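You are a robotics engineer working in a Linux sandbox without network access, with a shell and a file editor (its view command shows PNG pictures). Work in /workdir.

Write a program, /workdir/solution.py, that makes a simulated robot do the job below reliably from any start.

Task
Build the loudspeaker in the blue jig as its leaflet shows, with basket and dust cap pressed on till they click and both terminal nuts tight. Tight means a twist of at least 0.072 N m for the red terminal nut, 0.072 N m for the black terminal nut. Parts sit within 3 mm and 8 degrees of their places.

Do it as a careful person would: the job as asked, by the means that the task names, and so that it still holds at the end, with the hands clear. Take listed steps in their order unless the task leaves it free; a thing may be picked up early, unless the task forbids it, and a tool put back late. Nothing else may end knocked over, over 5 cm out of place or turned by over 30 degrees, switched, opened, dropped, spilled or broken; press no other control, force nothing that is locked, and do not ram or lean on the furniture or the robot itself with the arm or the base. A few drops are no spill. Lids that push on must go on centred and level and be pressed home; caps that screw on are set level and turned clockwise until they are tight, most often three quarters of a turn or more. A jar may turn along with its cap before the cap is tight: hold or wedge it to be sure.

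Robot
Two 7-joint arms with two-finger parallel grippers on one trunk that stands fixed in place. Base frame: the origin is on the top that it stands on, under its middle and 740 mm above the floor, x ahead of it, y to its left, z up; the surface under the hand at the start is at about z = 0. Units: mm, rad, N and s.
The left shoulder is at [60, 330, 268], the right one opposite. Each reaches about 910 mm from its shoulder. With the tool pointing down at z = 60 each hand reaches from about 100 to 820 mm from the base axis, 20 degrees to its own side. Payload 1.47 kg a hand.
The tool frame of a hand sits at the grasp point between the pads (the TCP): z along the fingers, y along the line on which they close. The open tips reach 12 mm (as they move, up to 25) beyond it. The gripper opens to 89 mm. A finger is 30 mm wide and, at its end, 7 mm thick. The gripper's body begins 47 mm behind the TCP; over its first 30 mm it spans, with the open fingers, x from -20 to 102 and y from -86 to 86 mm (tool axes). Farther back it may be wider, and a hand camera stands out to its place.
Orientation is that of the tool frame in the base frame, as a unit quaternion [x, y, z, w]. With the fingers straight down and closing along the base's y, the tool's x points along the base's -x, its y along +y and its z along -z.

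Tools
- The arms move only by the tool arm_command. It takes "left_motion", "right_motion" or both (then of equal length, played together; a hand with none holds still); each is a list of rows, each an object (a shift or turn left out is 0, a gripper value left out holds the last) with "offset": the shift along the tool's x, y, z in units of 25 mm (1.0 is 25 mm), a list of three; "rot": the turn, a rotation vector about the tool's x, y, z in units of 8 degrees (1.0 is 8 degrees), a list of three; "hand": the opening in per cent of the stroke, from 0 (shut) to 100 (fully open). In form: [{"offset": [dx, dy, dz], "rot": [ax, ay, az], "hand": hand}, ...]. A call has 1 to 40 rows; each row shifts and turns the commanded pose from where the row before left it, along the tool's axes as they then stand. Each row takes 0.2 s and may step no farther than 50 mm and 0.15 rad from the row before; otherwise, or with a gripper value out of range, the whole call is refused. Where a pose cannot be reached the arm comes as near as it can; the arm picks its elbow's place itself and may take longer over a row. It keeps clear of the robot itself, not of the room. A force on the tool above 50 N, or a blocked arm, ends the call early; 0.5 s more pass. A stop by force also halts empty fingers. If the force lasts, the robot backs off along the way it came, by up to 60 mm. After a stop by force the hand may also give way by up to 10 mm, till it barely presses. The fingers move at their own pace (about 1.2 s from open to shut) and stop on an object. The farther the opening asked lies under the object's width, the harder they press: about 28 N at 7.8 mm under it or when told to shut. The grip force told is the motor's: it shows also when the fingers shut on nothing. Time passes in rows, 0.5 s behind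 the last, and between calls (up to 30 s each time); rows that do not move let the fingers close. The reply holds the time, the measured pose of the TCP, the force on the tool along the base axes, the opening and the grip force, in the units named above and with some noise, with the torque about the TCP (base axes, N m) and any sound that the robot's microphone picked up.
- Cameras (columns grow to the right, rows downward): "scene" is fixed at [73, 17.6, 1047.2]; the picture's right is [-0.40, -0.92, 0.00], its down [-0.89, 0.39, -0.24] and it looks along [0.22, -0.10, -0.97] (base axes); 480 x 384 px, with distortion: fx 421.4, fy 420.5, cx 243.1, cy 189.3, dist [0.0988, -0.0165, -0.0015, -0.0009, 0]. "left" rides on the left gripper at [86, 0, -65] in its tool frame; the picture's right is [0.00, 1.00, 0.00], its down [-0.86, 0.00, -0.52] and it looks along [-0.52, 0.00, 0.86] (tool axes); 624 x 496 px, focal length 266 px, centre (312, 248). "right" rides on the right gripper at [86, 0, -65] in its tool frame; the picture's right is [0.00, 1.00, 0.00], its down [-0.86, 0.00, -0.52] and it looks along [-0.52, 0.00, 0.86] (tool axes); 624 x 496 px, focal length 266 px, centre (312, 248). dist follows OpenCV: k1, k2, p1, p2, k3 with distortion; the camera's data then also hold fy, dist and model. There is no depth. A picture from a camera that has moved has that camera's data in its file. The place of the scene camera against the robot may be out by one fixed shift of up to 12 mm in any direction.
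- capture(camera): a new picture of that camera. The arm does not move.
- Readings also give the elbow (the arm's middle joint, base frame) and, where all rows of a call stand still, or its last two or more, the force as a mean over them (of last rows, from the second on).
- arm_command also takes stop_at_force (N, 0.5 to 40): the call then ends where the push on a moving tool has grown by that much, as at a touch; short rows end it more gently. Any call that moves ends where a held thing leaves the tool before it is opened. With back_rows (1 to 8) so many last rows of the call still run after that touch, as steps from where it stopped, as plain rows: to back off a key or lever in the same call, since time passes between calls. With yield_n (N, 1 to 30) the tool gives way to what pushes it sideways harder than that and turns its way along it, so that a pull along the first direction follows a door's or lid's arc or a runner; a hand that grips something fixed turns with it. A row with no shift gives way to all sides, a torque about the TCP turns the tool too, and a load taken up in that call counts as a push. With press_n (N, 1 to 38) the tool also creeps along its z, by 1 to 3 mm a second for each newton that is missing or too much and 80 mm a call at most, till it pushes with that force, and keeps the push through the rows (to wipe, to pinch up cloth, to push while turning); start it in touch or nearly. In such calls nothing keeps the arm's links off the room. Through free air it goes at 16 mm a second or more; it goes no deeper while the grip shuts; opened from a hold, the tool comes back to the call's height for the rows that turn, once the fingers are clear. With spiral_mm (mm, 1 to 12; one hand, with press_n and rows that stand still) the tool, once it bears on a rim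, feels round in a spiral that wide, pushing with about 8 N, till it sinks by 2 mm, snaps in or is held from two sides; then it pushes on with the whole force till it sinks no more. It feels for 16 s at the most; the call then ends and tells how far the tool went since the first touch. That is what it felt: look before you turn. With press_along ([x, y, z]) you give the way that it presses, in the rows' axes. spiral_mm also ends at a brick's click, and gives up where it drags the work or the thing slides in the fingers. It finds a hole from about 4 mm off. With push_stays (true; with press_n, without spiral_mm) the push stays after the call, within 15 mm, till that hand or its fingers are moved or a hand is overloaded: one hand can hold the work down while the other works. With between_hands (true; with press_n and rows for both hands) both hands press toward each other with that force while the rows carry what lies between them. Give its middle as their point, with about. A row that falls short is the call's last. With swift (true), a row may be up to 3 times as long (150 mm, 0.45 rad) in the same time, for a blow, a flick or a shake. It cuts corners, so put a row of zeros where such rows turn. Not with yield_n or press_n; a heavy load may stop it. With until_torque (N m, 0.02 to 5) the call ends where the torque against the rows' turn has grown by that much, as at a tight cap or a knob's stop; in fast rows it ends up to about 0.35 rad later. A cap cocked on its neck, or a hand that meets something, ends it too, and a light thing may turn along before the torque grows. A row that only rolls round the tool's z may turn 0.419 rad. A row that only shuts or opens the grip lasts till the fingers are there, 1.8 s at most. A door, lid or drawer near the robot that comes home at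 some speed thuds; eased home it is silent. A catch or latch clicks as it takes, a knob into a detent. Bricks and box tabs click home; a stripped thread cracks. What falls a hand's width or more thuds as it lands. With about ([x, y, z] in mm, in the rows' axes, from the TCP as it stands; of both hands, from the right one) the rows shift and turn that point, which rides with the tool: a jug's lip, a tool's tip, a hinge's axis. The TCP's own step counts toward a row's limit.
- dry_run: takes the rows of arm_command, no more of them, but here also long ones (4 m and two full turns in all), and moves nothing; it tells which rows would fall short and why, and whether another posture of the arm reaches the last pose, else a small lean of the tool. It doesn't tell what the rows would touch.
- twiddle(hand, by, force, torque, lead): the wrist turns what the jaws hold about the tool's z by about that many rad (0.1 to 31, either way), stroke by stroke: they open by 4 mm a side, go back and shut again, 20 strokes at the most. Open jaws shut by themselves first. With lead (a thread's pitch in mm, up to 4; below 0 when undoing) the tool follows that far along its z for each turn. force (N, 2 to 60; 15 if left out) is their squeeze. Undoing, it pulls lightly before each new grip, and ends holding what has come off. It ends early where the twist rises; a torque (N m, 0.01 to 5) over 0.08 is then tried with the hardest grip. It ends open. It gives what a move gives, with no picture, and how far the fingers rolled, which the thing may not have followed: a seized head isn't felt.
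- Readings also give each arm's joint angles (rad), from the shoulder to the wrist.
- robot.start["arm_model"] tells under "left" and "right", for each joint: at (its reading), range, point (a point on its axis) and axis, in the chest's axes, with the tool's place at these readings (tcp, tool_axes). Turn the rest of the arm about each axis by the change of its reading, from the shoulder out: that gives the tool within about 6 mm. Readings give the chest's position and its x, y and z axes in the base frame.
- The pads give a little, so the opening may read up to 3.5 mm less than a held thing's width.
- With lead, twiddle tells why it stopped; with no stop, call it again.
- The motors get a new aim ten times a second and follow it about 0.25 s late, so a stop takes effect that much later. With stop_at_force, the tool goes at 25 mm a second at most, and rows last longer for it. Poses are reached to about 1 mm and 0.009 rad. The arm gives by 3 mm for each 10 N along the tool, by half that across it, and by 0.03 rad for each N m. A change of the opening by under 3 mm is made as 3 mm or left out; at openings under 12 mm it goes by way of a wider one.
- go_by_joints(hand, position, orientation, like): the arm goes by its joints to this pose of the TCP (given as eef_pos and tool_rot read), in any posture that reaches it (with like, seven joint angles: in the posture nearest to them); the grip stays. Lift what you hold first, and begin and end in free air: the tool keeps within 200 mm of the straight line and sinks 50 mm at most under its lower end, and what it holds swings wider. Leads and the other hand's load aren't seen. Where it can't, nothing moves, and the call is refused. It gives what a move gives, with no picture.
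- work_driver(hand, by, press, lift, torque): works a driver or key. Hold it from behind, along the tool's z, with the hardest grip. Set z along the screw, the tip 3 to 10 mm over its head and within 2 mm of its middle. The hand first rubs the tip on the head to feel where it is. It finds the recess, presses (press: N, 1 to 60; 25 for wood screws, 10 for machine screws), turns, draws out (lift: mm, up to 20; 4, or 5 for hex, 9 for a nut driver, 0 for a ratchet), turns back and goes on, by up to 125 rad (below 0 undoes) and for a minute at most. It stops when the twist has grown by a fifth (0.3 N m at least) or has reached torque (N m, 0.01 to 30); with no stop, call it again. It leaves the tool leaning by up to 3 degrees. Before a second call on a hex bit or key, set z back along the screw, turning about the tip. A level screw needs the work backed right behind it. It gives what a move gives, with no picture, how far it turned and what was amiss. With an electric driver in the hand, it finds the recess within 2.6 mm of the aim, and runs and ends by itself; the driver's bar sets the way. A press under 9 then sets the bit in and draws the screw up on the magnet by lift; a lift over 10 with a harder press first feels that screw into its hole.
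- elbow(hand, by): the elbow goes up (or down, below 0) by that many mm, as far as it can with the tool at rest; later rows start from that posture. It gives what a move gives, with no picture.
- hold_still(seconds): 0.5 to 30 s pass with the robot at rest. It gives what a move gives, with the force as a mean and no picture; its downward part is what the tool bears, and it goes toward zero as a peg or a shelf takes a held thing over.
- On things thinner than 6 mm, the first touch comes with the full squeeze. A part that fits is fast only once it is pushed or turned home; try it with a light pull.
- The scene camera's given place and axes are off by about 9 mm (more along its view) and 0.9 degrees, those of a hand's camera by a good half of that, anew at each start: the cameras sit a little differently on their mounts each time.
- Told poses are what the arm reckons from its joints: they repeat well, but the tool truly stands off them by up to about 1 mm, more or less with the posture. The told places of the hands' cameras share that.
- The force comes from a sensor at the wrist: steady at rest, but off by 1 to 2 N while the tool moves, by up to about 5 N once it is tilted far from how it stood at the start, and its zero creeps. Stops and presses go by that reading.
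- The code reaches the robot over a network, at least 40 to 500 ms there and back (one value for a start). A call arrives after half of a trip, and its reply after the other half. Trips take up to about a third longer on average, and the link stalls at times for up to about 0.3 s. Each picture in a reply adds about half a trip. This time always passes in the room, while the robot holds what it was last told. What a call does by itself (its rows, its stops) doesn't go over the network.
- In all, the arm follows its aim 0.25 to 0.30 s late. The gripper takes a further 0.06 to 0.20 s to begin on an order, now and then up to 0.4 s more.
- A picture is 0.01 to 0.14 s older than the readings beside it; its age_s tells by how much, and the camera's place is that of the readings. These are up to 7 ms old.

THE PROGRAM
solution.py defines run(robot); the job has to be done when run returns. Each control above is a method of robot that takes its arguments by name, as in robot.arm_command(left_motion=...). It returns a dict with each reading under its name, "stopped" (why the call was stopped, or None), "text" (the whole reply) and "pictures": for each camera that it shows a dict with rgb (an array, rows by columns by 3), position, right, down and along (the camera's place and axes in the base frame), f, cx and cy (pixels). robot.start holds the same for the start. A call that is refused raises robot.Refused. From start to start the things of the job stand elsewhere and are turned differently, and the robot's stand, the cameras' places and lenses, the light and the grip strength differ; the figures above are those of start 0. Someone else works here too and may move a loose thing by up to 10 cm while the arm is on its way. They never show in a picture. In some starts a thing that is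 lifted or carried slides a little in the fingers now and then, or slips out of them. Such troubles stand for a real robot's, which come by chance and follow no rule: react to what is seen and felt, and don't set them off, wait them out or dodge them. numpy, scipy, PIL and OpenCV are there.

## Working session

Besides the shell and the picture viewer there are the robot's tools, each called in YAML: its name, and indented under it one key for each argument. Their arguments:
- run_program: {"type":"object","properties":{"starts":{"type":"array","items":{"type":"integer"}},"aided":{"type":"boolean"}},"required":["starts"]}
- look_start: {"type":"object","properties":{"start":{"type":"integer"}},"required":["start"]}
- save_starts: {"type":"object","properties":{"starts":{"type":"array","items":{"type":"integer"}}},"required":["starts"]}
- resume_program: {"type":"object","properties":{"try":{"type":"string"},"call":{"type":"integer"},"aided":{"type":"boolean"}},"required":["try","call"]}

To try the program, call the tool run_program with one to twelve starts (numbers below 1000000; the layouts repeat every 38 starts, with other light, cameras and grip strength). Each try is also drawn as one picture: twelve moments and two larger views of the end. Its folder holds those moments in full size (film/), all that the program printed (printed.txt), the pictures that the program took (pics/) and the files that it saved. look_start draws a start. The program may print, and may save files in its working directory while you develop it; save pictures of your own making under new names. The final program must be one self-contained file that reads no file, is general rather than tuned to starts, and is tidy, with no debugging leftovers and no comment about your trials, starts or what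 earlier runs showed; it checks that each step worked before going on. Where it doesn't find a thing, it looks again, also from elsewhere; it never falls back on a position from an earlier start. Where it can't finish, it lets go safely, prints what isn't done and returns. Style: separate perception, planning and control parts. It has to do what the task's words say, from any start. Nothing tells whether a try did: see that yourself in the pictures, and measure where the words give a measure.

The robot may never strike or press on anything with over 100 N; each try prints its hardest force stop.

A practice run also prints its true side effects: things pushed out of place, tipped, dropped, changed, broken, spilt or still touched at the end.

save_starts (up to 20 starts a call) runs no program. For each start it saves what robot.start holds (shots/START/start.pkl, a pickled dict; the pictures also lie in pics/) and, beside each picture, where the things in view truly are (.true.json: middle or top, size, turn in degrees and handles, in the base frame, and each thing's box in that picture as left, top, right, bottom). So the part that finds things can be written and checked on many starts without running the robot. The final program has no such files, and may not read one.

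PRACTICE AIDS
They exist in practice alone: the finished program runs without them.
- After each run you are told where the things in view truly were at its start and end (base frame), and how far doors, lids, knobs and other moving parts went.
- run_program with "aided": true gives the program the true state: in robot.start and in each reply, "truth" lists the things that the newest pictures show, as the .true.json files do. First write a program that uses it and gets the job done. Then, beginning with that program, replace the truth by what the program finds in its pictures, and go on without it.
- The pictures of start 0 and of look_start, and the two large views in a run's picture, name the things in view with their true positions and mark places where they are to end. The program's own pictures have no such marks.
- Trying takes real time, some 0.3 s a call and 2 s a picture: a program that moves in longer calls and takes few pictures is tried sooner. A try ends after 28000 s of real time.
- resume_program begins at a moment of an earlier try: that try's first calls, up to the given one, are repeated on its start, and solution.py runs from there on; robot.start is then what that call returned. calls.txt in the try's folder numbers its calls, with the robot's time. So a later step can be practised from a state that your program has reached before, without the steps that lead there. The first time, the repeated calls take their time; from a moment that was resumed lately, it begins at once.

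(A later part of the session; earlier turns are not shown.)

```bash
cd /workdir && for k in 0 3 5 7; do echo == $k; ./lg 022_start$k 0 9999 170 | grep -B5 -A3 '^# trouble.*left the tool' | grep -v '^# trouble' | head -24; done
```

```text
== 0
#   locate ring magnet [-0. -0. -0.  0.  0.  0.] [449.3  62.8  -0.1] 0.93
119 ac {(3,{[-0.007,0.007,1.149],}),'stop_at_force': 5.0} -> 193.8 [448.3,62.0,24.2] [-0.3,0.0,0.1] [-0.02,-0.04,0.02] 70.7 0.1 []
#   down ring magnet lean 0 True [ 0.1  0.1  0.3  0.1 -0.2  0.1] [-0.2  0.4  0.   0.   0.   0. ] 0.91
122 ac {(1,{'hand': 0.0})} -> 196.7 [448.3,62.3,24.7] [-0.4,-0.1,0.8] [-0.01,0.0,0.01] 56.7 27.3 []
123 ac {(6,{[-0.003,0.001,-0.592],})} -> 198.7 [448.2,62.1,112.9] [-0.3,0.1,-0.1] [-0.03,-0.04,0.01] 42.7 1.7 ['heard: thud','stopped in row 6: the held thing left the to
124 ac {(2,{[-0.001,0.001,-0.5],})} -> 199.7 [448.1,62.1,137.5] [-0.2,0.1,-0.3] [-0.02,-0.03,0.01] 0.0 22.5 []
125 ac {(1,{'hand': 100.0})} -> 201.7 [448.1,61.6,137.9] [-0.3,0.1,0.0] [-0.02,-0.05,0.01] 88.9 0.2 []
126 gj {'position': [343.2,52.1,190.88],} -> 204.2 [343.1,52.2,190.6] [-0.1,0.1,0.1] [-0.03,-0.01,0.01] 88.9 0.0 []
--
#   locate top plate [ 177.2 -174.3    0.8] 0.98
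163 ac {(4,{[0.001,0.003,0.908],}),'stop_at_force': 5.0} -> 262.1 [175.8,-178.4,28.5] [-0.7,0.1,0.3] [-0.02,-0.1,0.05] 65.5 0.1 []
#   down top plate lean 18 False [ 0.6 -0.2  0.6  0.1 -0.1 -0. ] [-0.2 -0.2  0.1  0.   0.   0. ] 0.83
166 ac {(1,{'hand': 0.0})} -> 265.0 [175.9,-178.2,28.7] [-0.7,0.0,0.6] [-0.01,-0.09,0.05] 53.2 27.5 []
167 ac {(7,{[-0.002,-0.0,-0.528],})} -> 266.6 [181.0,-157.7,94.5] [-0.5,-0.2,-0.3] [-0.02,-0.06,0.03] 19.6 1.6 ['stopped in row 6: the held thing left the tool']
168 ac {(2,{[-0.154,0.001,-0.476],})} -> 267.6 [181.1,-157.6,120.0] [-0.6,0.3,0.3] [-0.04,-0.09,0.03] 0.0 20.3 []
169 ac {(1,{'hand': 100.0})} -> 269.6 [181.1,-157.8,119.7] [-0.7,0.0,0.0] [-0.03,-0.1,0.04] 88.9 0.0 []
170 gj {'position': [259.02,-247.7,190.71],} -> 273.5 [259.5,-248.4,191.2] [-0.5,0.3,0.0] [-0.05,-0.07,0.02] 88.9 0.0 []
--
#   locate top plate [ 222.3 -115.7    0.1] 0.92
199 ac {(3,{[-0.009,0.003,1.141],}),'stop_at_force': 5.0} -> 321.3 [221.6,-116.2,25.2] [-0.3,0.2,0.0] [-0.04,-0.05,0.02] 66.8 0.1 []
#   down top plate lean 0 True [ 0.3 -0.2 -0.2 -0.2  0.   0. ] [-0.2 -0.1  0.   0.   0.   0. ] 0.82
202 ac {(1,{'hand': 0.0})} -> 323.9 [221.8,-116.2,25.5] [-0.1,0.3,0.0] [-0.05,-0.04,0.02] 53.9 27.7 []
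203 ac {(6,{[-0.0,-0.0,-0.588],})} -> 325.8 [221.7,-115.9,114.0] [-0.4,0.0,-0.3] [-0.03,-0.04,0.02] 37.4 1.4 ['stopped in row 6: the held thing left the tool']
204 ac {(2,{[0.001,0.002,-0.5],})} -> 326.8 [221.2,-116.0,139.2] [-0.3,0.2,-0.2] [-0.05,-0.04,0.01] 0.0 21.1 []
== 3
238 ac {(4,{[-0.008,-0.004,0.015],})} -> 408.9 [385.4,-334.9,65.1] [-2.2,-1.5,22.2] [0.02,0.12,0.0] 47.5 5.2 []
#   press [ 0.8 -0.1 -5.7 -0.1 -0.6  0. ] [-2.1 -1.1 21.6] 47.5 
239 ac {(4,{[-0.007,-0.002,0.015],})} -> 410.5 [385.2,-334.8,64.2] [-3.2,-1.9,24.4] [0.0,0.19,-0.01] 47.5 5.3 ['heard: snap']
#   press [ 0.6  0.  -6.6 -0.1 -0.5  0. ] [-3.1 -1.5 23.8] 47.5 snap
240 ac {(4,{[0.003,0.003,-0.478],})} -> 411.7 [379.2,-335.0,88.6] [0.2,-0.4,0.5] [0.06,0.03,-0.01] 49.5 0.1 ['stopped in row 4: the held thing left the tool']
241 ac {(2,{[-0.002,-0.0,-0.5],})} -> 412.9 [379.1,-335.0,113.3] [-0.1,-0.1,0.6] [0.01,-0.02,0.0] 49.5 0.0 []
242 ac {(1,{'hand': 56.243})} -> 413.9 [379.1,-335.0,113.3] [-0.1,0.1,0.5] [-0.01,-0.02,0.0] 49.5 0.0 []
243 gj {'position': [384.61,-334.84,111.34],} -> 414.9 [385.5,-334.8,111.5] [-0.3,-0.2,0.6] [0.03,-0.05,0.0] 49.5 0.1 []
== 5
163 ac {(3,{[-0.008,-0.006,1.138],}),'stop_at_force': 5.0} -> 280.5 [186.9,-19.3,25.3] [-0.1,-0.3,0.2] [0.06,-0.01,-0.02] 68.0 0.1 []
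#   down top plate lean 0 True [ 0.1 -0.  -0.  -0.1 -0.  -0.1] [-0.2  0.   0.   0.   0.   0. ] 0.86
166 ac {(1,{'hand': 0.0})} -> 283.7 [187.1,-19.3,25.6] [-0.1,-0.2,0.1] [0.02,-0.01,-0.02] 53.2 27.1 []
167 ac {(6,{[-0.0,-0.001,-0.586],})} -> 285.6 [187.3,-19.6,112.8] [-0.1,-0.2,-0.8] [0.03,-0.02,-0.02] 53.2 27.2 []
168 gj {'position': [385.27,-134.63,148.15],} -> 288.4 [386.2,-134.8,148.9] [-0.1,0.0,0.0] [0.0,-0.02,-0.02] 17.2 1.0 ['heard: thud','stopped: the held thing left the too
169 ac {(2,{[-0.0,0.003,-0.5],})} -> 289.4 [386.3,-134.7,173.9] [0.0,-0.4,0.0] [0.06,0.0,-0.01] 0.0 21.0 []
170 ac {(1,{'hand': 100.0})} -> 291.5 [386.4,-134.7,173.6] [0.1,-0.3,0.0] [0.05,0.01,-0.02] 88.5 0.2 []
171 gj {'position': [461.2,-144.8,190.57],} -> 293.7 [461.0,-145.1,190.1] [0.0,-0.1,0.0] [0.03,-0.01,-0.02] 88.5 0.1 []
== 7
234 ac {(4,{[-0.007,-0.004,0.015],})} -> 394.7 [337.3,-182.8,66.4] [-2.4,-1.9,17.8] [0.04,0.15,-0.01] 47.4 3.6 []
#   press [ 0.8  0.2 -4.9  0.4 -0.2  0.2] [-2.6 -1.5 17.8] 47.4 
235 ac {(4,{[-0.007,-0.005,0.015],})} -> 396.2 [336.6,-183.0,65.7] [-2.2,-1.7,18.5] [0.05,0.14,-0.01] 47.4 3.8 ['heard: snap']
#   press [ 0.1 -0.  -5.6  0.3 -0.4  0.2] [-2.4 -1.3 18.5] 47.4 snap
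236 ac {(4,{[0.004,0.001,-0.464],})} -> 397.4 [333.2,-184.8,89.0] [-0.6,-0.5,0.0] [0.07,-0.07,0.0] 49.6 0.1 ['stopped in row 3: the held thing left the tool']
237 ac {(2,{[0.0,-0.001,-0.5],})} -> 398.5 [333.0,-185.1,113.9] [-0.1,-0.2,0.0] [0.02,-0.03,0.0] 49.6 0.1 []
238 ac {(1,{'hand': 56.243})} -> 399.5 [333.0,-185.0,113.9] [-0.1,-0.2,0.0] [0.02,-0.03,0.0] 49.6 0.0 []
239 gj {'position': [336.47,-182.98,111.5],} -> 400.5 [336.2,-183.2,111.0] [0.0,-0.3,0.0] [0.03,-0.01,0.0] 49.6 0.1 []
```

```bash
cd /workdir && wc -l src/* && cat src/i_task.py
```

```text
  114 src/a_geometry.py
  261 src/b_models.py
  244 src/c_vision.py
  167 src/d_finding.py
   99 src/e_scene.py
  232 src/f_planning.py
  165 src/g_grasps.py
  117 src/h_arm.py
  423 src/i_task.py
 1822 total
# ======================================================================================
# Control: the job
# ======================================================================================

ATTEMPTS = 3
HARDEST_PRESS = 40.0
TIGHT = 0.13
NUT_PITCH = 0.8


class Builder:
    """Builds the loudspeaker with the right hand."""

    def __init__(self, robot):
        self.robot, self.scene = robot, Scene()
        self.arm = Arm(robot, 'right', self.scene)
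        self.planner, self.camera = self.arm.planner, self.arm.camera
        self.views, self.lost_at = [], None
        self.overreach = 0.0

    # ---------------------------------------------------------------------------- looking

    def look(self):
        self.views.append(self.arm.look())
        return self.views[-1]

    def look_from(self, poses, count=None):
        """Takes a picture from each pose that the arm gets to, or from the first few."""
        views = []
        for pose in poses:
            try:
                self.arm.travel(pose)
            except Trouble:
                continue
            views.append(self.look())
            if len(views) == count:
                break
        return views

    def survey(self, area, count):
        self.arm.set_opening(FULL_OPENING)
        return self.look_from(survey_poses(self.planner, self.camera, area, self.views, count, self.arm.posture))

    def look_at(self, thing, eyes=()):
        poses = viewpoints(self.planner, self.camera, thing, self.arm.hand, eyes, self.arm.posture)
        return self.look_from(itertools.islice(poses, 4), 1)

    def prepare(self):
        scene, arm = self.scene, self.arm
        left = Arm(self.robot, 'left', scene)
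        parked = tool_pose((470, 480, 400), 20)
        left.swing(parked, left.planner.chain.postures(parked[None])[0][0])
        self.views.append(arm.view_in(self.robot.start))
        scene.wall = find_wall(Chart(self.views, scene, (0, -1100), (400, -400), [])) + 15
        self.find_jig()
        self.calibrate()
        scene.leaflet = find_leaflet(scene.jig, self.views, scene)[0]
        self.survey(scene.area(), 9)
        scene.wall -= 60
        scene.wall = find_wall(Chart(self.views, scene, (0, scene.wall), (400, -400), [])) + 2
        scene.leaflet = find_leaflet(scene.jig, self.views, scene)[0]
        scene.discover(self.views, scene.area())
        upright = [thing for thing in scene.things() if thing.shape not in (CONE, CONE_STAND, GASKET)]
        calibrate(self.camera, upright, self.views, (3, 2, 1.5))
        self.feel_table()

    def find_jig(self):
        scene = self.scene
        area = np.array([[100, scene.wall + 150], [560, scene.wall + 600]])
        for _ in range(4):
            self.survey(area, 2)
            scene.jig = find_jig(self.views, scene, area)
            if scene.jig:
                return
        raise Trouble('the jig was not found')

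    def calibrate(self):
        """Looks at the jig from all round, to learn where the camera sits on the hand."""
        jig = self.scene.jig
        outward = heading(jig.place[:2] - RIGHT_COLUMN.at)
        views = self.look_from(tool_pose(carry(jig.pose, (-20, 0, height)), outward + yaw)
                               for yaw, height in ((-130, 115), (-60, 140), (10, 115), (80, 140), (150, 115)))
        calibrate(self.camera, [jig], views, (24, 20, 16, 12, 8, 5, 3, 2))
        calibrate(self.camera, [jig], self.views, (6, 4, 3, 2, 1.5))

    def feel_table(self):
        """Touches the table, to learn how far the fingertips reach as the camera reckons it."""
        spot = next(free_spots(self.scene, MAGNET, self.scene.jig.place))
        way = reaches_down(self.planner, spot, range(0, 360, 30), 20, self.arm.posture)[0]
        self.arm.set_opening(20)
        self.arm.travel(way.hover, way.posture)
        self.arm.glide(shift(z=6) @ way.pose, stop_at_force=TOUCH)
        self.arm.line(shift(z=-5) @ way.pose, 1.0, stop_at_force=4)
        self.overreach = self.arm.pose[2, 3] - way.pose[2, 3]
        self.arm.glide(way.hover)

    def search(self, shape):
        """Finds a loose part, looking again from elsewhere while it is missing."""
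        scene = self.scene
        for attempt in range(4):
            known = [thing for thing in scene.loose if thing.shape is shape]
            if known:
                return known[0]
            cones = [thing for thing in scene.loose if thing.shape is CONE]
            if attempt == 1 and cones:
                area = scene.area(cones[0].middle, 120)
                self.take(cones[0])
                self.set_aside()
                views = self.survey(area, 2)
            else:
                area = scene.area()
                views = self.survey(area, 6)
            scene.forget_moved(views)
            scene.discover(self.views, area)
        raise Trouble(f'the {shape} was not found')

    def locate(self, thing, views):
        """Measures a loose thing in some close views, and checks that all round it is as it was."""
        scene = self.scene
        fitted, match = examine(thing, views, scene, scene.around(thing), 4, *leeway(thing.shape))
        print('  locate', thing.shape, step_between(thing.pose, fitted.pose).round(1), fitted.place.round(1), round(match, 2))  # DEV
        NOTE('locate', fitted, views)  # DEV
        if match > GOOD_MATCH:
            thing.pose = fitted.pose
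        else:
            scene.loose.remove(thing)
        if scene.forget_moved(views[-1:]) or thing not in scene.loose:
            self.views, self.lost_at = views[-1:], thing.middle
            raise Trouble(f'something has moved at the {thing.shape}')

    def inspect(self, step, proud):
        """Checks that the last part sits on its seat, or so far above it. Measures it and the basket anew."""
        scene, thing = self.scene, self.scene.built[-1]
        views = [self.look()]
        for _ in range(3):
            views += self.look_at(thing, [view.eye for view in views])
            for basket in [part for part in scene.built[:-1] if part.shape is BASKET]:
                fitted, support = refine(basket, views, scene.around(basket), 3, 1, 1)
                basket.pose = fitted.pose if support > GOOD_MATCH else basket.pose
                print('  basket', step_between(scene.jig.pose, fitted.pose).round(1), round(support, 2))  # DEV
            thing.pose = shift(z=proud) @ self.seat_of(step)
            fitted, support = refine(thing, views, scene.around(thing), 3, 2, 2, (5, 3, 2, 1.5, 1.5))
            misses = fitted.skin() - thing.skin()
            print('  built', thing.shape, step_between(thing.pose, fitted.pose).round(1), round(length(misses[:, :2]).mean(), 1), round(misses[:, 2].max(), 1), round(support, 2), round(paint_match(thing, views, scene.around(thing)), 2))  # DEV
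            NOTE('built', fitted, views, scene.around(thing))  # DEV
            if support > 0.45 and length(misses[:, :2]).mean() < 2.5 and misses[:, 2].max() < 2.5:
                thing.pose = fitted.pose
                return True
        thing.pose = fitted.pose
        return False

    # --------------------------------------------------------------------------- handling

    def clear_away(self, things):
        for thing in things:
            print(f'moving the {thing.shape} out of the way')
            self.take(thing)
            self.set_aside()

    def choose_grasp(self, thing, suits):
        """The best grasp of a thing, if possible one that suits; and whether it does."""
        scene, start = self.scene, self.arm.posture
        self.clear_away(scene.overhanging(thing, thing.skin()[:, 2].max()))
        if not any(grasps(self.planner, thing, start)):
            self.clear_away(blockers(self.planner, thing, start))
        options = itertools.chain(grasps(self.planner, thing, start), grasps(self.planner, thing, start, least=0.0))
        first = next(options, None)
        if not first:
            raise Trouble(f'there is no way to take the {thing.shape}')
        for grasp in itertools.chain([first], options) if suits else ():
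            if grasp.lean:
                break
            if suits(Thing(thing.shape, inverse(grasp.pose) @ thing.pose)):
                return grasp, True
        return first, False

    def take(self, thing, suits=None):
        """Picks up a loose thing, if it can in a way that suits. Tells whether it does."""
        arm, scene = self.arm, self.scene
        grasp, suited = self.choose_grasp(thing, suits)
        hold = inverse(grasp.pose) @ thing.pose
        arm.set_opening(grasp.opening)
        views = self.look_at(thing, [carry(grasp.hover, self.camera.mount[:3, 3])])
        arm.travel(grasp.hover, grasp.posture)
        self.locate(thing, views + [self.look()])
        pose = thing.pose @ inverse(hold) @ shift(z=-self.overreach)
        scene.loose.remove(thing)
        self.views, self.lost_at = [], thing.middle
        arm.glide(pose, stop_at_force=TOUCH)
        views = best_views(thing, [arm.look()], scene, scene.things(), 1)
        seen, support = refine(thing, views, scene.things(), 2, 0.1)
        print('  down', thing.shape, 'lean', grasp.lean, suited, step_between(pose, arm.pose).round(1), step_between(thing.pose, seen.pose).round(1), round(support, 2))  # DEV
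        NOTE('down', seen, views)  # DEV
        if views and support < 0.35:
            raise Trouble(f'the {thing.shape} is not between the fingers')
        arm.set_opening(0)
        scene.load = Thing(thing.shape, inverse(arm.pose) @ thing.pose)
        scene.load.pose[1, 3] = hold[1, 3]
        self.feel_load()
        arm.glide(hover_over(shift(*(grasp.hover - grasp.pose)[:3, 3]) @ pose, arm.hand, UP, 0), 15)
        self.feel_load()
        return suited

    def holds(self):
        return self.scene.load and abs(self.arm.opening + 1 - GRIPS[self.scene.load.shape].width) < 4.5

    def feel_load(self):
        self.lost_at = self.arm.pose[:3, 3]
        if not self.holds():
            raise Trouble(f'the fingers do not hold the {self.scene.load.shape}')

    def check_load(self):
        """Measures how the held part sits in the fingers."""
        load, view = self.scene.load, self.arm.look()
        self.feel_load()
        held = Thing(load.shape, view.tool @ load.pose)
        level, support = refine(held, [view], (), 0, 0.1, 0, (2, 1.5, 1.5))
        free, free_support = refine(held, [view], (), 6, 3, 4, (8, 5, 3, 2, 1.5, 1.5))
        print('  load', self.arm.opening, step_between(load.pose, inverse(view.tool) @ level.pose).round(1), round(support, 2), step_between(load.pose, inverse(view.tool) @ free.pose).round(1), round(free_support, 2))  # DEV
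        NOTE('load', held, [view])  # DEV
        if free_support > GOOD_MATCH and (free_support > support + 0.3 or apart(level.pose, held.pose) > 1.2):
            print(f'the {load.shape} has slid in the fingers')
            load.pose = inverse(view.tool) @ free.pose

    def release(self, way):
        """Lets go of the load and lifts the hand."""
        self.arm.set_opening(way.opening)
        self.scene.load = None
        self.arm.rise(way.hover[2, 3] - self.arm.aim[2, 3])
        self.views, self.lost_at = [], None

    def bring(self, find_ways):
        """Takes the load to the start of a way in, allowing for any slide in the fingers. Gives that way."""
        for _ in range(4):
            hold, way = self.scene.load.pose, next(iter(find_ways()), None)
            if not way:
                break
            self.arm.travel(way.hover, way.posture)
            self.check_load()
            if self.scene.load.pose is hold:
                return way
        raise Trouble(f'there is no way to put the {self.scene.load.shape} in its place')

    def set_aside(self):
        """Sets the held part down upright, where it is easy to take."""
        arm, load = self.arm, self.scene.load
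        spots = list(itertools.islice(free_spots(self.scene, load.shape, arm.pose[:3, 3]), 8))
        way = self.bring(lambda: (way for spot in spots for way in placings(
            self.planner, load, [shift(*spot) @ spin for spin in ALL_ROUND], arm.posture, 4)))
        arm.glide(shift(z=5) @ way.pose, stop_at_force=TOUCH)
        arm.line(shift(z=-1.5) @ way.pose, 1.0, stop_at_force=3)
        print('  aside', way.pose[:3, 3].round(), step_between(way.pose, arm.pose).round(1), arm.reading('contact_force'))  # DEV
        self.release(way)
        self.scene.loose.insert(0, Thing(load.shape, way.pose @ load.pose))

    # ------------------------------------------------------------------------- assembling

    def seat_of(self, step):
        base = next(thing for thing in self.scene.things() if thing.shape is step.base)
        yaw = yaw_of(base.pose)
        if base.shape.round:
            yaw = heading(base.place - carry(self.scene.jig.pose, (-77, 0, 0)))
        return flat(*base.place, yaw) @ step.seat

    def fit(self, step):
        """Brings a part to its seat."""
        arm, scene, seat = self.arm, self.scene, shift(z=step.proud) @ self.seat_of(step)
        seats = [seat @ spin for spin in ALL_ROUND] if step.shape.round else [seat]

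        def ways_for(load, least=0.3):
            return placings(self.planner, load, seats, arm.posture, least)

        in_the_way = scene.overhanging(Thing(step.shape, seat), seat[2, 3] - 4)
        self.clear_away(thing for thing in in_the_way if thing.shape is not step.shape)
        if not self.take(self.search(step.shape), ways_for):
            self.set_aside()
            self.take(self.search(step.shape), ways_for)
        way = self.bring(lambda: ways_for(scene.load, -0.5))
        arm.heard = ''
        self.insert(step, way.pose)
        self.release(way)
        scene.built.append(Thing(step.shape, seat))
        if not self.inspect(step, 0 if step.shape in COLLARS.values() or clicked(arm.heard) else step.proud):
            scene.loose.insert(0, scene.built.pop())
            raise Trouble(f'the {step.shape} does not sit right')

    def insert(self, step, pose):
        """Lowers the hand to a pose. If the part catches on an edge, feels round for the way in."""
        arm = self.arm
        arm.glide(shift(z=step.mouth + 5) @ pose, stop_at_force=TOUCH)
        stopped = arm.line(shift(z=-1.5) @ pose, 1.5, stop_at_force=TOUCH)
        print('  seat', step_between(pose, arm.pose).round(1), arm.reading('contact_force'), bool(stopped))  # DEV
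        if arm.pose[2, 3] - pose[2, 3] > 1.5:
            arm.play([{}] * 2, press_n=6, spiral_mm=3)
            print('  spiral', step_between(pose, arm.pose).round(1), arm.reading('contact_force'), arm.reply['stopped'])  # DEV
        if arm.pose[2, 3] - pose[2, 3] > 2.5:
            raise Trouble(f'the {step.shape} does not go in')

    def press_home(self, thing):
        """Presses on a part with the fingertips, straight down and ever harder, until it clicks."""
        arm, (opening, height) = self.arm, PRESS_SPOTS[thing.shape]
        outward = heading(thing.place - self.planner.chain.shoulder)
        ways = reaches_down(self.planner, thing.place + (height + 4) * UP, outward + np.array([0, 25, -25, 180]),
                            opening, arm.posture)
        if not ways:
            raise Trouble(f'there is no way to press on the {thing.shape}')
        arm.set_opening(opening)
        arm.travel(ways[0].hover, ways[0].posture)
        arm.glide(ways[0].pose, stop_at_force=TOUCH)
        zero = arm.reading('contact_force')
        arm.line(shift(z=-5) @ arm.aim, 2)
        for _ in range(25):
            force = arm.reading('contact_force') - zero
            print('  press', step_between(ways[0].pose, arm.pose).round(1), force.round(1), arm.opening, arm.heard)  # DEV
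            if clicked(arm.heard) or force[2] > HARDEST_PRESS:
                break
            sideways = 0.7 * (ways[0].pose - arm.pose)[:3, 3] + 0.1 * force
            arm.line(shift(*sideways[:2], -1.5) @ arm.aim, 0.5)
        arm.aim = arm.pose
        arm.rise(30)
        if not clicked(arm.heard):
            raise Trouble(f'the {thing.shape} did not click')

    def screw_down(self, step):
        """Runs a nut down its stud stroke by stroke, and tightens it."""
        arm, nut, grip = self.arm, self.scene.built[-1], GRIPS[step.shape]
        seat = self.seat_of(step)[:3, 3]
        tips = np.r_[(seat + nut.place)[:2] / 2, seat[2] + grip.height + self.overreach]
        ways = reaches_down(self.planner, tips, range(0, 360, 15), grip.width + 7, arm.posture, [nut], 1.0)
        if not ways:
            raise Trouble(f'there is no way to turn the {nut.shape}')
        way = min(ways, key=lambda way: way.posture[6])
        sweep = min(270.0, np.degrees(self.planner.chain.high[6] - way.posture[6]) - 5)
        stroke = [{'rot': [0, 0, sweep / 30 / 8], 'offset': [0, 0, 1.0 / 30 / 25]}] * 30
        arm.set_opening(way.opening)
        arm.travel(way.hover, way.posture)
        snug = False
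        for count in range(20):
            arm.glide(shift(z=max(nut.place[2] - seat[2], 0)) @ way.pose, stop_at_force=TOUCH)
            arm.set_opening(0)
            if abs(arm.opening - grip.width) > 3:
                raise Trouble(f'the fingers missed the {nut.shape}')
            tight = snug and self.tighten()
            snug = not snug and arm.play(stroke, until_torque=0.06, **({'press_n': 3} if count % 10 == 0 else {}))
            print('  stroke', round(sweep), step_between(way.pose, arm.pose).round(1), arm.reading('contact_force'), arm.reading('torque')[2], bool(snug), arm.heard)  # DEV
            nut.pose = shift(z=-NUT_PITCH * sweep / 360) @ nut.pose
            arm.set_opening(grip.width + 4.5)
            arm.rise(14)
            if tight:
                return
            arm.set_opening(way.opening)
            arm.swing(way.hover, way.posture)
        raise Trouble(f'the {nut.shape} does not get tight')

    def tighten(self):
        """Turns the held nut on in small steps, until the wrist at rest feels that it is tight. Tells if it is."""
        arm = self.arm
        twists = [arm.reading('torque')[2]]
        while len(twists) < 24 and min(twists[-2:]) < TIGHT:
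            arm.line(arm.aim @ turn(z=3))
            twists.append(arm.reading('torque')[2])
        print('  twists', np.array(twists))  # DEV
        return min(twists[-2:]) >= TIGHT

    def do(self, step):
        print('  ---', step.shape, self.arm.reply['t'], self.robot.n)  # DEV
        self.persist(self.fit, step)
        if step.shape in PRESS_SPOTS:
            self.persist(self.press_home, self.scene.built[-1])
        elif step.shape in NUTS.values():
            self.persist(self.screw_down, step)
        else:
            return
        if not self.inspect(step, 0):
            raise Trouble(f'the {step.shape} is not home')

    def persist(self, action, *arguments):
        """Tries an action several times, and puts things in order between the tries."""
        for attempt in range(ATTEMPTS):
            try:
                if attempt:
                    self.recover()
                return action(*arguments)
            except Trouble as trouble:
                print(f'trouble: {trouble}')
        raise Trouble('too many tries failed')

    def recover(self):
        """Frees the hand, and looks at the place where things went wrong."""
        arm, scene = self.arm, self.scene
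        if self.holds():
            arm.rise(25)
            self.set_aside()
        else:
            if scene.load:
                self.lost_at = arm.pose[:3, 3]
            if arm.reading('finger_force') > 5:
                arm.set_opening(arm.opening + 5)
            scene.load = None
            arm.rise(25)
        if self.lost_at is not None:
            area = scene.area(self.lost_at, 150)
            self.survey(area, 2)
            scene.forget_moved(self.views)
            scene.discover(self.views, area)
            self.lost_at = None


def clicked(sounds):
    return bool(re.search('snap|click', sounds))


def run(robot):
    builder, left_to_do = Builder(robot), list(STEPS)
    try:
        builder.prepare()
        print('  prepared', builder.scene.missing(), builder.overreach, builder.arm.bias, step_between(CAMERA_MOUNT, builder.camera.mount).round(1))  # DEV
        while left_to_do:
            builder.do(left_to_do[0])
            left_to_do.pop(0)
        print('The loudspeaker is built.')
    except Trouble as trouble:
        print(f'Stopped: {trouble}. Not done:', ', '.join(step.shape.name for step in left_to_do))
```

```bash
cd /workdir && cat src/h_arm.py src/g_grasps.py
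```

```text
# ======================================================================================
# Control: the arm
# ======================================================================================

TOUCH = 5.0


class Trouble(Exception):
    """A step did not go as planned."""


class Arm:
    """One arm and its camera. Its poses are given as the camera's pictures reckon them."""

    def __init__(self, robot, side, scene):
        self.robot, self.side, self.reply = robot, side, robot.start
        self.planner = Planner(Chain(robot.start, side), scene)
        self.camera = Camera(robot.start['pictures'][side])
        self.bias, self.heard = np.zeros(3), ''
        self.aim = self.pose

    def reading(self, name):
        return np.array(self.reply[f'{self.side}_{name}'], float)

    @property
    def pose(self):
        pose = shift(*self.reading('eef_pos') + self.bias)
        pose[:3, :3] = Rotation.from_quat(self.reading('tool_rot')).as_matrix()
        return pose

    @property
    def posture(self):
        return self.reading('joint angles')

    @property
    def opening(self):
        return float(self.reading('width'))

    @property
    def hand(self):
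        return Hand(self.opening, self.planner.scene.load)

    def view_in(self, reply):
        return View(reply['pictures'][self.side], self.camera, self.opening)

    def look(self):
        """Takes a picture once the arm has come to rest."""
        self.play([{}], self.aim)
        view = self.view_in(self.robot.capture(camera=self.side))
        change = (view.tool - self.pose)[:3, 3]
        self.bias, self.aim = self.bias + change, shift(*change) @ self.aim
        return view

    def order(self, control, aim, **arguments):
        """Calls a control that leads to an aim (None if it is not known). Gives the reason if it was stopped."""
        try:
            self.reply = control(**arguments)
        except self.robot.Refused as refusal:
            raise Trouble(f'a move was refused: {refusal}') from None
        self.heard += str(self.reply.get('heard', ''))
        self.aim = self.pose if aim is None or self.reply['stopped'] else aim
        return self.reply['stopped']

    def play(self, rows, aim=None, **options):
        return self.order(self.robot.arm_command, aim, **{f'{self.side}_motion': rows}, **options)

    def line(self, pose, stride=30.0, **options):
        """Goes straight to a pose. Gives the reason if it was stopped."""
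        start, step = self.aim, step_between(self.aim, pose)
        count = min(int(max(length(step[:3]) / stride, length(step[3:]) / 7)) + 1, 40)
        axes = [nudged(start, step * row / count)[:3, :3] for row in range(count)]
        rows = [{'offset': (step[:3] @ turned / count / 25).tolist(), 'rot': (step[3:] @ turned / count / 8).tolist()}
                for turned in axes]
        stopped = self.play(rows, pose, **options)
        if stopped and "on the row's line" in stopped:
            way = unit(step[:3])
            self.aim = shift(*way * (way @ (self.pose - pose)[:3, 3])) @ pose
        return stopped

    def glide(self, pose, stride=30.0, **options):
        """Goes straight to a pose, where nothing should be in the way."""
        for _ in range(2):
            stopped = self.line(pose, stride, **options)
            if stopped:
                raise Trouble(stopped)
            if length((self.pose - pose)[:3, 3]) < 3:
                return
            self.aim = self.pose
        raise Trouble('the hand fell short')

    def rise(self, least=0.0):
        """Lifts the hand, with what it holds, clear of whatever lies on the table."""
        self.glide(hover_over(self.aim, self.hand, UP, least), 15)

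    def set_opening(self, opening):
        return self.play([{'hand': float(np.clip(100 * opening / FULL_OPENING, 0, 100))}], self.aim)

    def swing(self, pose, posture):
        stopped = self.order(self.robot.go_by_joints, pose, hand=self.side, position=(pose[:3, 3] - self.bias).tolist(),
                             orientation=Rotation.from_matrix(pose[:3, :3]).as_quat().tolist(), like=posture.tolist())
        if stopped:
            raise Trouble(stopped)

    def travel(self, pose, posture=None):
        """Goes to a pose in free air, around whatever is in the way."""
        if posture is None:
            postures, found = self.planner.postures([[pose]])
            if not found[0]:
                raise Trouble('a pose is out of reach')
            posture = postures[0, 0]
        route = self.planner.route(self.posture, posture, self.hand)
        if not route:
            raise Trouble('there is no clear way for the arm')
        for stop, posture in zip([*self.planner.chain.tools(np.array(route))[:-1], pose], route):
            self.swing(stop, posture)


# ======================================================================================
# Planning: the steps of the leaflet, grasps and places
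# ======================================================================================

ALL_ROUND = [turn(z=yaw) for yaw in range(0, 360, 15)]
EITHER_WAY = [turn(z=90), turn(z=-90)]


@dataclass
class Grip:
    """How a part is held: its width there, how high the fingertips stand on it, and where along it."""
    width: float
    height: float
    lowest: float = 1.0
    spots: list = field(default_factory=lambda: ALL_ROUND)
    offset: float = 0.0

    def tool(self, spot, pitch):
        """The tool's pose in the part's frame. A leaning hand takes the part with the pads' lower corners."""
        height, along = self.height, self.offset
        if pitch:
            slope = np.tan(np.radians(abs(pitch)))
            inward = max(1.3 / slope, 3.0)
            height, along = self.lowest + inward * slope, np.sign(pitch) * (15 - inward)
        return spot @ tool_pose((0, 0, height), 0, pitch) @ shift(-along, 0, -tip_reach(self.width))


GASKET_ENDS = [shift(-GASKET_RADIUS) @ turn(z=32 * side) @ shift(GASKET_RADIUS - 0.2, 8.2 * side) for side in (1, -1)]
GRIPS = {
    POLE_PLATE: Grip(18, 10, 9.5),
    COPPER_RING: Grip(26, 1),
    MAGNET: Grip(58, 2.5),
    TOP_PLATE: Grip(54, 2.8),
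    BASKET: Grip(18.5, 30, 30, [turn(z=side) @ shift(54.8) @ way for side in (90, -90, 0) for way in EITHER_WAY]),
    **{shape: Grip(15, 1.5, offset=5) for shape in COLLARS.values()},
    **{shape: Grip(20.5, 6.5, 2) for shape in NUTS.values()},
    SPIDER: Grip(28, 3, 3),
    CONE: Grip(22, 37, 36),
    DUST_CAP: Grip(30, 2),
    GASKET: Grip(10.5, 3.7, 1, [spot @ way for spot in (shift(-1.1), *GASKET_ENDS) for way in EITHER_WAY]),
}

# For the parts that click: the opening at which the fingertips bear on them, and the height at which they do.
PRESS_SPOTS = {BASKET: (50.0, 14.0), DUST_CAP: (0.0, 14.0)}


@dataclass(eq=False)
class Step:
    """A part goes to a seat in the frame of its base.

    Above the seat by `mouth`, it meets what guides it; above it by `proud`, it is let go or has to be driven home.
    """
    shape: Shape
    base: Shape
    seat: np.ndarray
    mouth: float
    proud: float = 0.0


STEPS = [
    Step(POLE_PLATE, JIG, shift(z=6), 3),
    Step(COPPER_RING, POLE_PLATE, shift(z=8), 14),
    Step(MAGNET, POLE_PLATE, shift(z=5), 9),
    Step(TOP_PLATE, MAGNET, shift(z=10), 3),
    Step(BASKET, TOP_PLATE, shift(z=7.2), 13, 1.4),
    *(Step(COLLARS[paint], BASKET, shift(*STUDS[paint], 38.7), 19, 9) for paint in ('black', 'red')),
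    *(Step(NUTS[paint], BASKET, shift(*STUDS[paint], 46.7), 11, 4.4) for paint in ('red', 'black')),
    Step(SPIDER, BASKET, shift(z=12.2), 3),
    Step(CONE, SPIDER, shift(z=-17.2), 24),
    Step(DUST_CAP, CONE, shift(z=37.3), 6, 1.0),
    *(Step(GASKET, BASKET, turn(z=side) @ shift(GASKET_RADIUS, 0, 40.2), 5) for side in (180, 90, 0, 270)),
]


@dataclass
class Approach:
    """A straight way in, from a pose in free air to the pose where the fingers shut or open."""
    hover: np.ndarray
    pose: np.ndarray
    posture: np.ndarray
    opening: float
    merit: float
    lean: float = 0.0


def hover_over(pose, hand, along, least):
    """The pose from which the hand comes straight in along some line, clear of whatever lies on the table."""
    return shift(*along * max(least, (SAFE_HEIGHT - hand.lowest(pose)) / max(along[2], 0.8))) @ pose


def approaches(planner, paths, openings, start, ignored=(), least=2.0):
    """Those of some straight paths that are clear at one of some openings, the best first."""
    found, hands, paths = [], [Hand(opening) for opening in openings], np.reshape(paths, (-1, 2, 4, 4))
    for (hover, pose), postures, reached in zip(paths, *planner.postures(paths)):
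        tools = [shift(*share * (hover - pose)[:3, 3]) @ pose for share in (0, 0.12, 0.3, 0.5, 0.75)]
        for hand in hands if reached else ():
            room = planner.room_clearance(postures, hand).min() - 3
            gap = min(room, planner.thing_clearance(tools, hand, ignored)) if room > least else room
            if gap > least:
                cramped = np.minimum(postures - planner.chain.low, planner.chain.high - postures).min() < 0.1
                merit = (4 * np.log(min(gap, 20) - least + 1) + hand.opening / 2 - 4 * cramped
                         - length((postures[0] - start) * JOINT_COSTS))
                found.append(Approach(hover, pose, postures[0], hand.opening, merit))
                break
    return sorted(found, key=lambda approach: -approach.merit)


def grasps(planner, thing, start, ignored=(), least=2.0):
    """Yields the ways to take a thing: first square to it, then with the hand leaning more and more."""
    grip = GRIPS[thing.shape]
    hand = Hand(grip.width)
    for lean in (0, 10, 18, 26, 34, 42):
        poses = [thing.pose @ grip.tool(spot, pitch) for spot in grip.spots for pitch in {lean, -lean}]
        paths = [(hover_over(pose, hand, -pose[:3, 2], 40), pose) for pose in poses if pose[2, 2] < -0.6]
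        found = approaches(planner, paths, (grip.width + 13, grip.width + 7), start, [thing, *ignored], least)
        for grasp in found:
            ahead = carry(inverse(grasp.pose), thing.place)[0]
            grasp.lean, grasp.merit = lean, grasp.merit - max(ahead, -2 * ahead) / 8
        yield from sorted(found, key=lambda grasp: -grasp.merit)


def blockers(planner, thing, start):
    """The neighbours that have to be moved before a thing can be taken."""
    near = [other for other in planner.scene.loose if other is not thing and other.shape in GRIPS
            and apart(other.pose, thing.pose) < other.shape.radius + thing.shape.radius + 50
            and any(grasps(planner, other, start))]
    groups = (group for count in (1, 2) for group in itertools.combinations(near, count))
    return next((group for group in groups if any(grasps(planner, thing, start, group))), ())


def placings(planner, load, seats, start, least=0.3):
    """The ways to bring a held part to one of some seats."""
    width = GRIPS[load.shape].width
    hand = Hand(width, load)
    poses = [seat @ inverse(load.pose) for seat in seats]
    paths = [(hover_over(pose, hand, UP, 35), pose) for pose in poses]
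    return approaches(planner, paths, (width + 7, width + 4), start, least=least)


def reaches_down(planner, tips, yaws, opening, start, ignored=(), least=2.0):
    """The ways to bring the empty hand's fingertips straight down to a point, at one of some yaws."""
    hand, poses = Hand(opening), [tool_pose(tips + tip_reach(opening) * UP, yaw) for yaw in yaws]
    paths = [(hover_over(pose, hand, UP, 20), pose) for pose in poses]
    return approaches(planner, paths, [opening], start, ignored, least)


def free_spots(scene, shape, near):
    """Places on the table where a part may lie within easy reach, the best first."""
    low, high = scene.area()
    spots = grid(np.arange(low[0] + 80, high[0], 12), np.arange(low[1] + 90, high[1] - 40 - shape.radius, 12), [3])
    reach = length(spots[:, :2] - RIGHT_COLUMN.at)
    spots = spots[(reach > 265) & (reach < 620)]
    taken = cKDTree(np.vstack([thing.skin()[::5, :2] for thing in scene.things()]))
    gaps = [taken.query(spots[:, :2])[0], length(spots - scene.jig.place) - 85]
    gaps += [block.distance(spots) - 25 for block in scene.furniture()]
    gaps += [length((spots - thing.middle)[:, :2]) - 90 for thing in scene.loose if thing.shape in TALL]
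    gaps = np.min(gaps, 0) - shape.radius
    merits = np.minimum(gaps, 40 if shape in TALL else 25) - length(spots - near) / 40
    chosen = []
    for spot in spots[np.argsort(-merits)][gaps[np.argsort(-merits)] > 3]:
        if all(length(spot - other) > 40 for other in chosen):
            chosen.append(spot)
            yield spot * [1, 1, 0]
```

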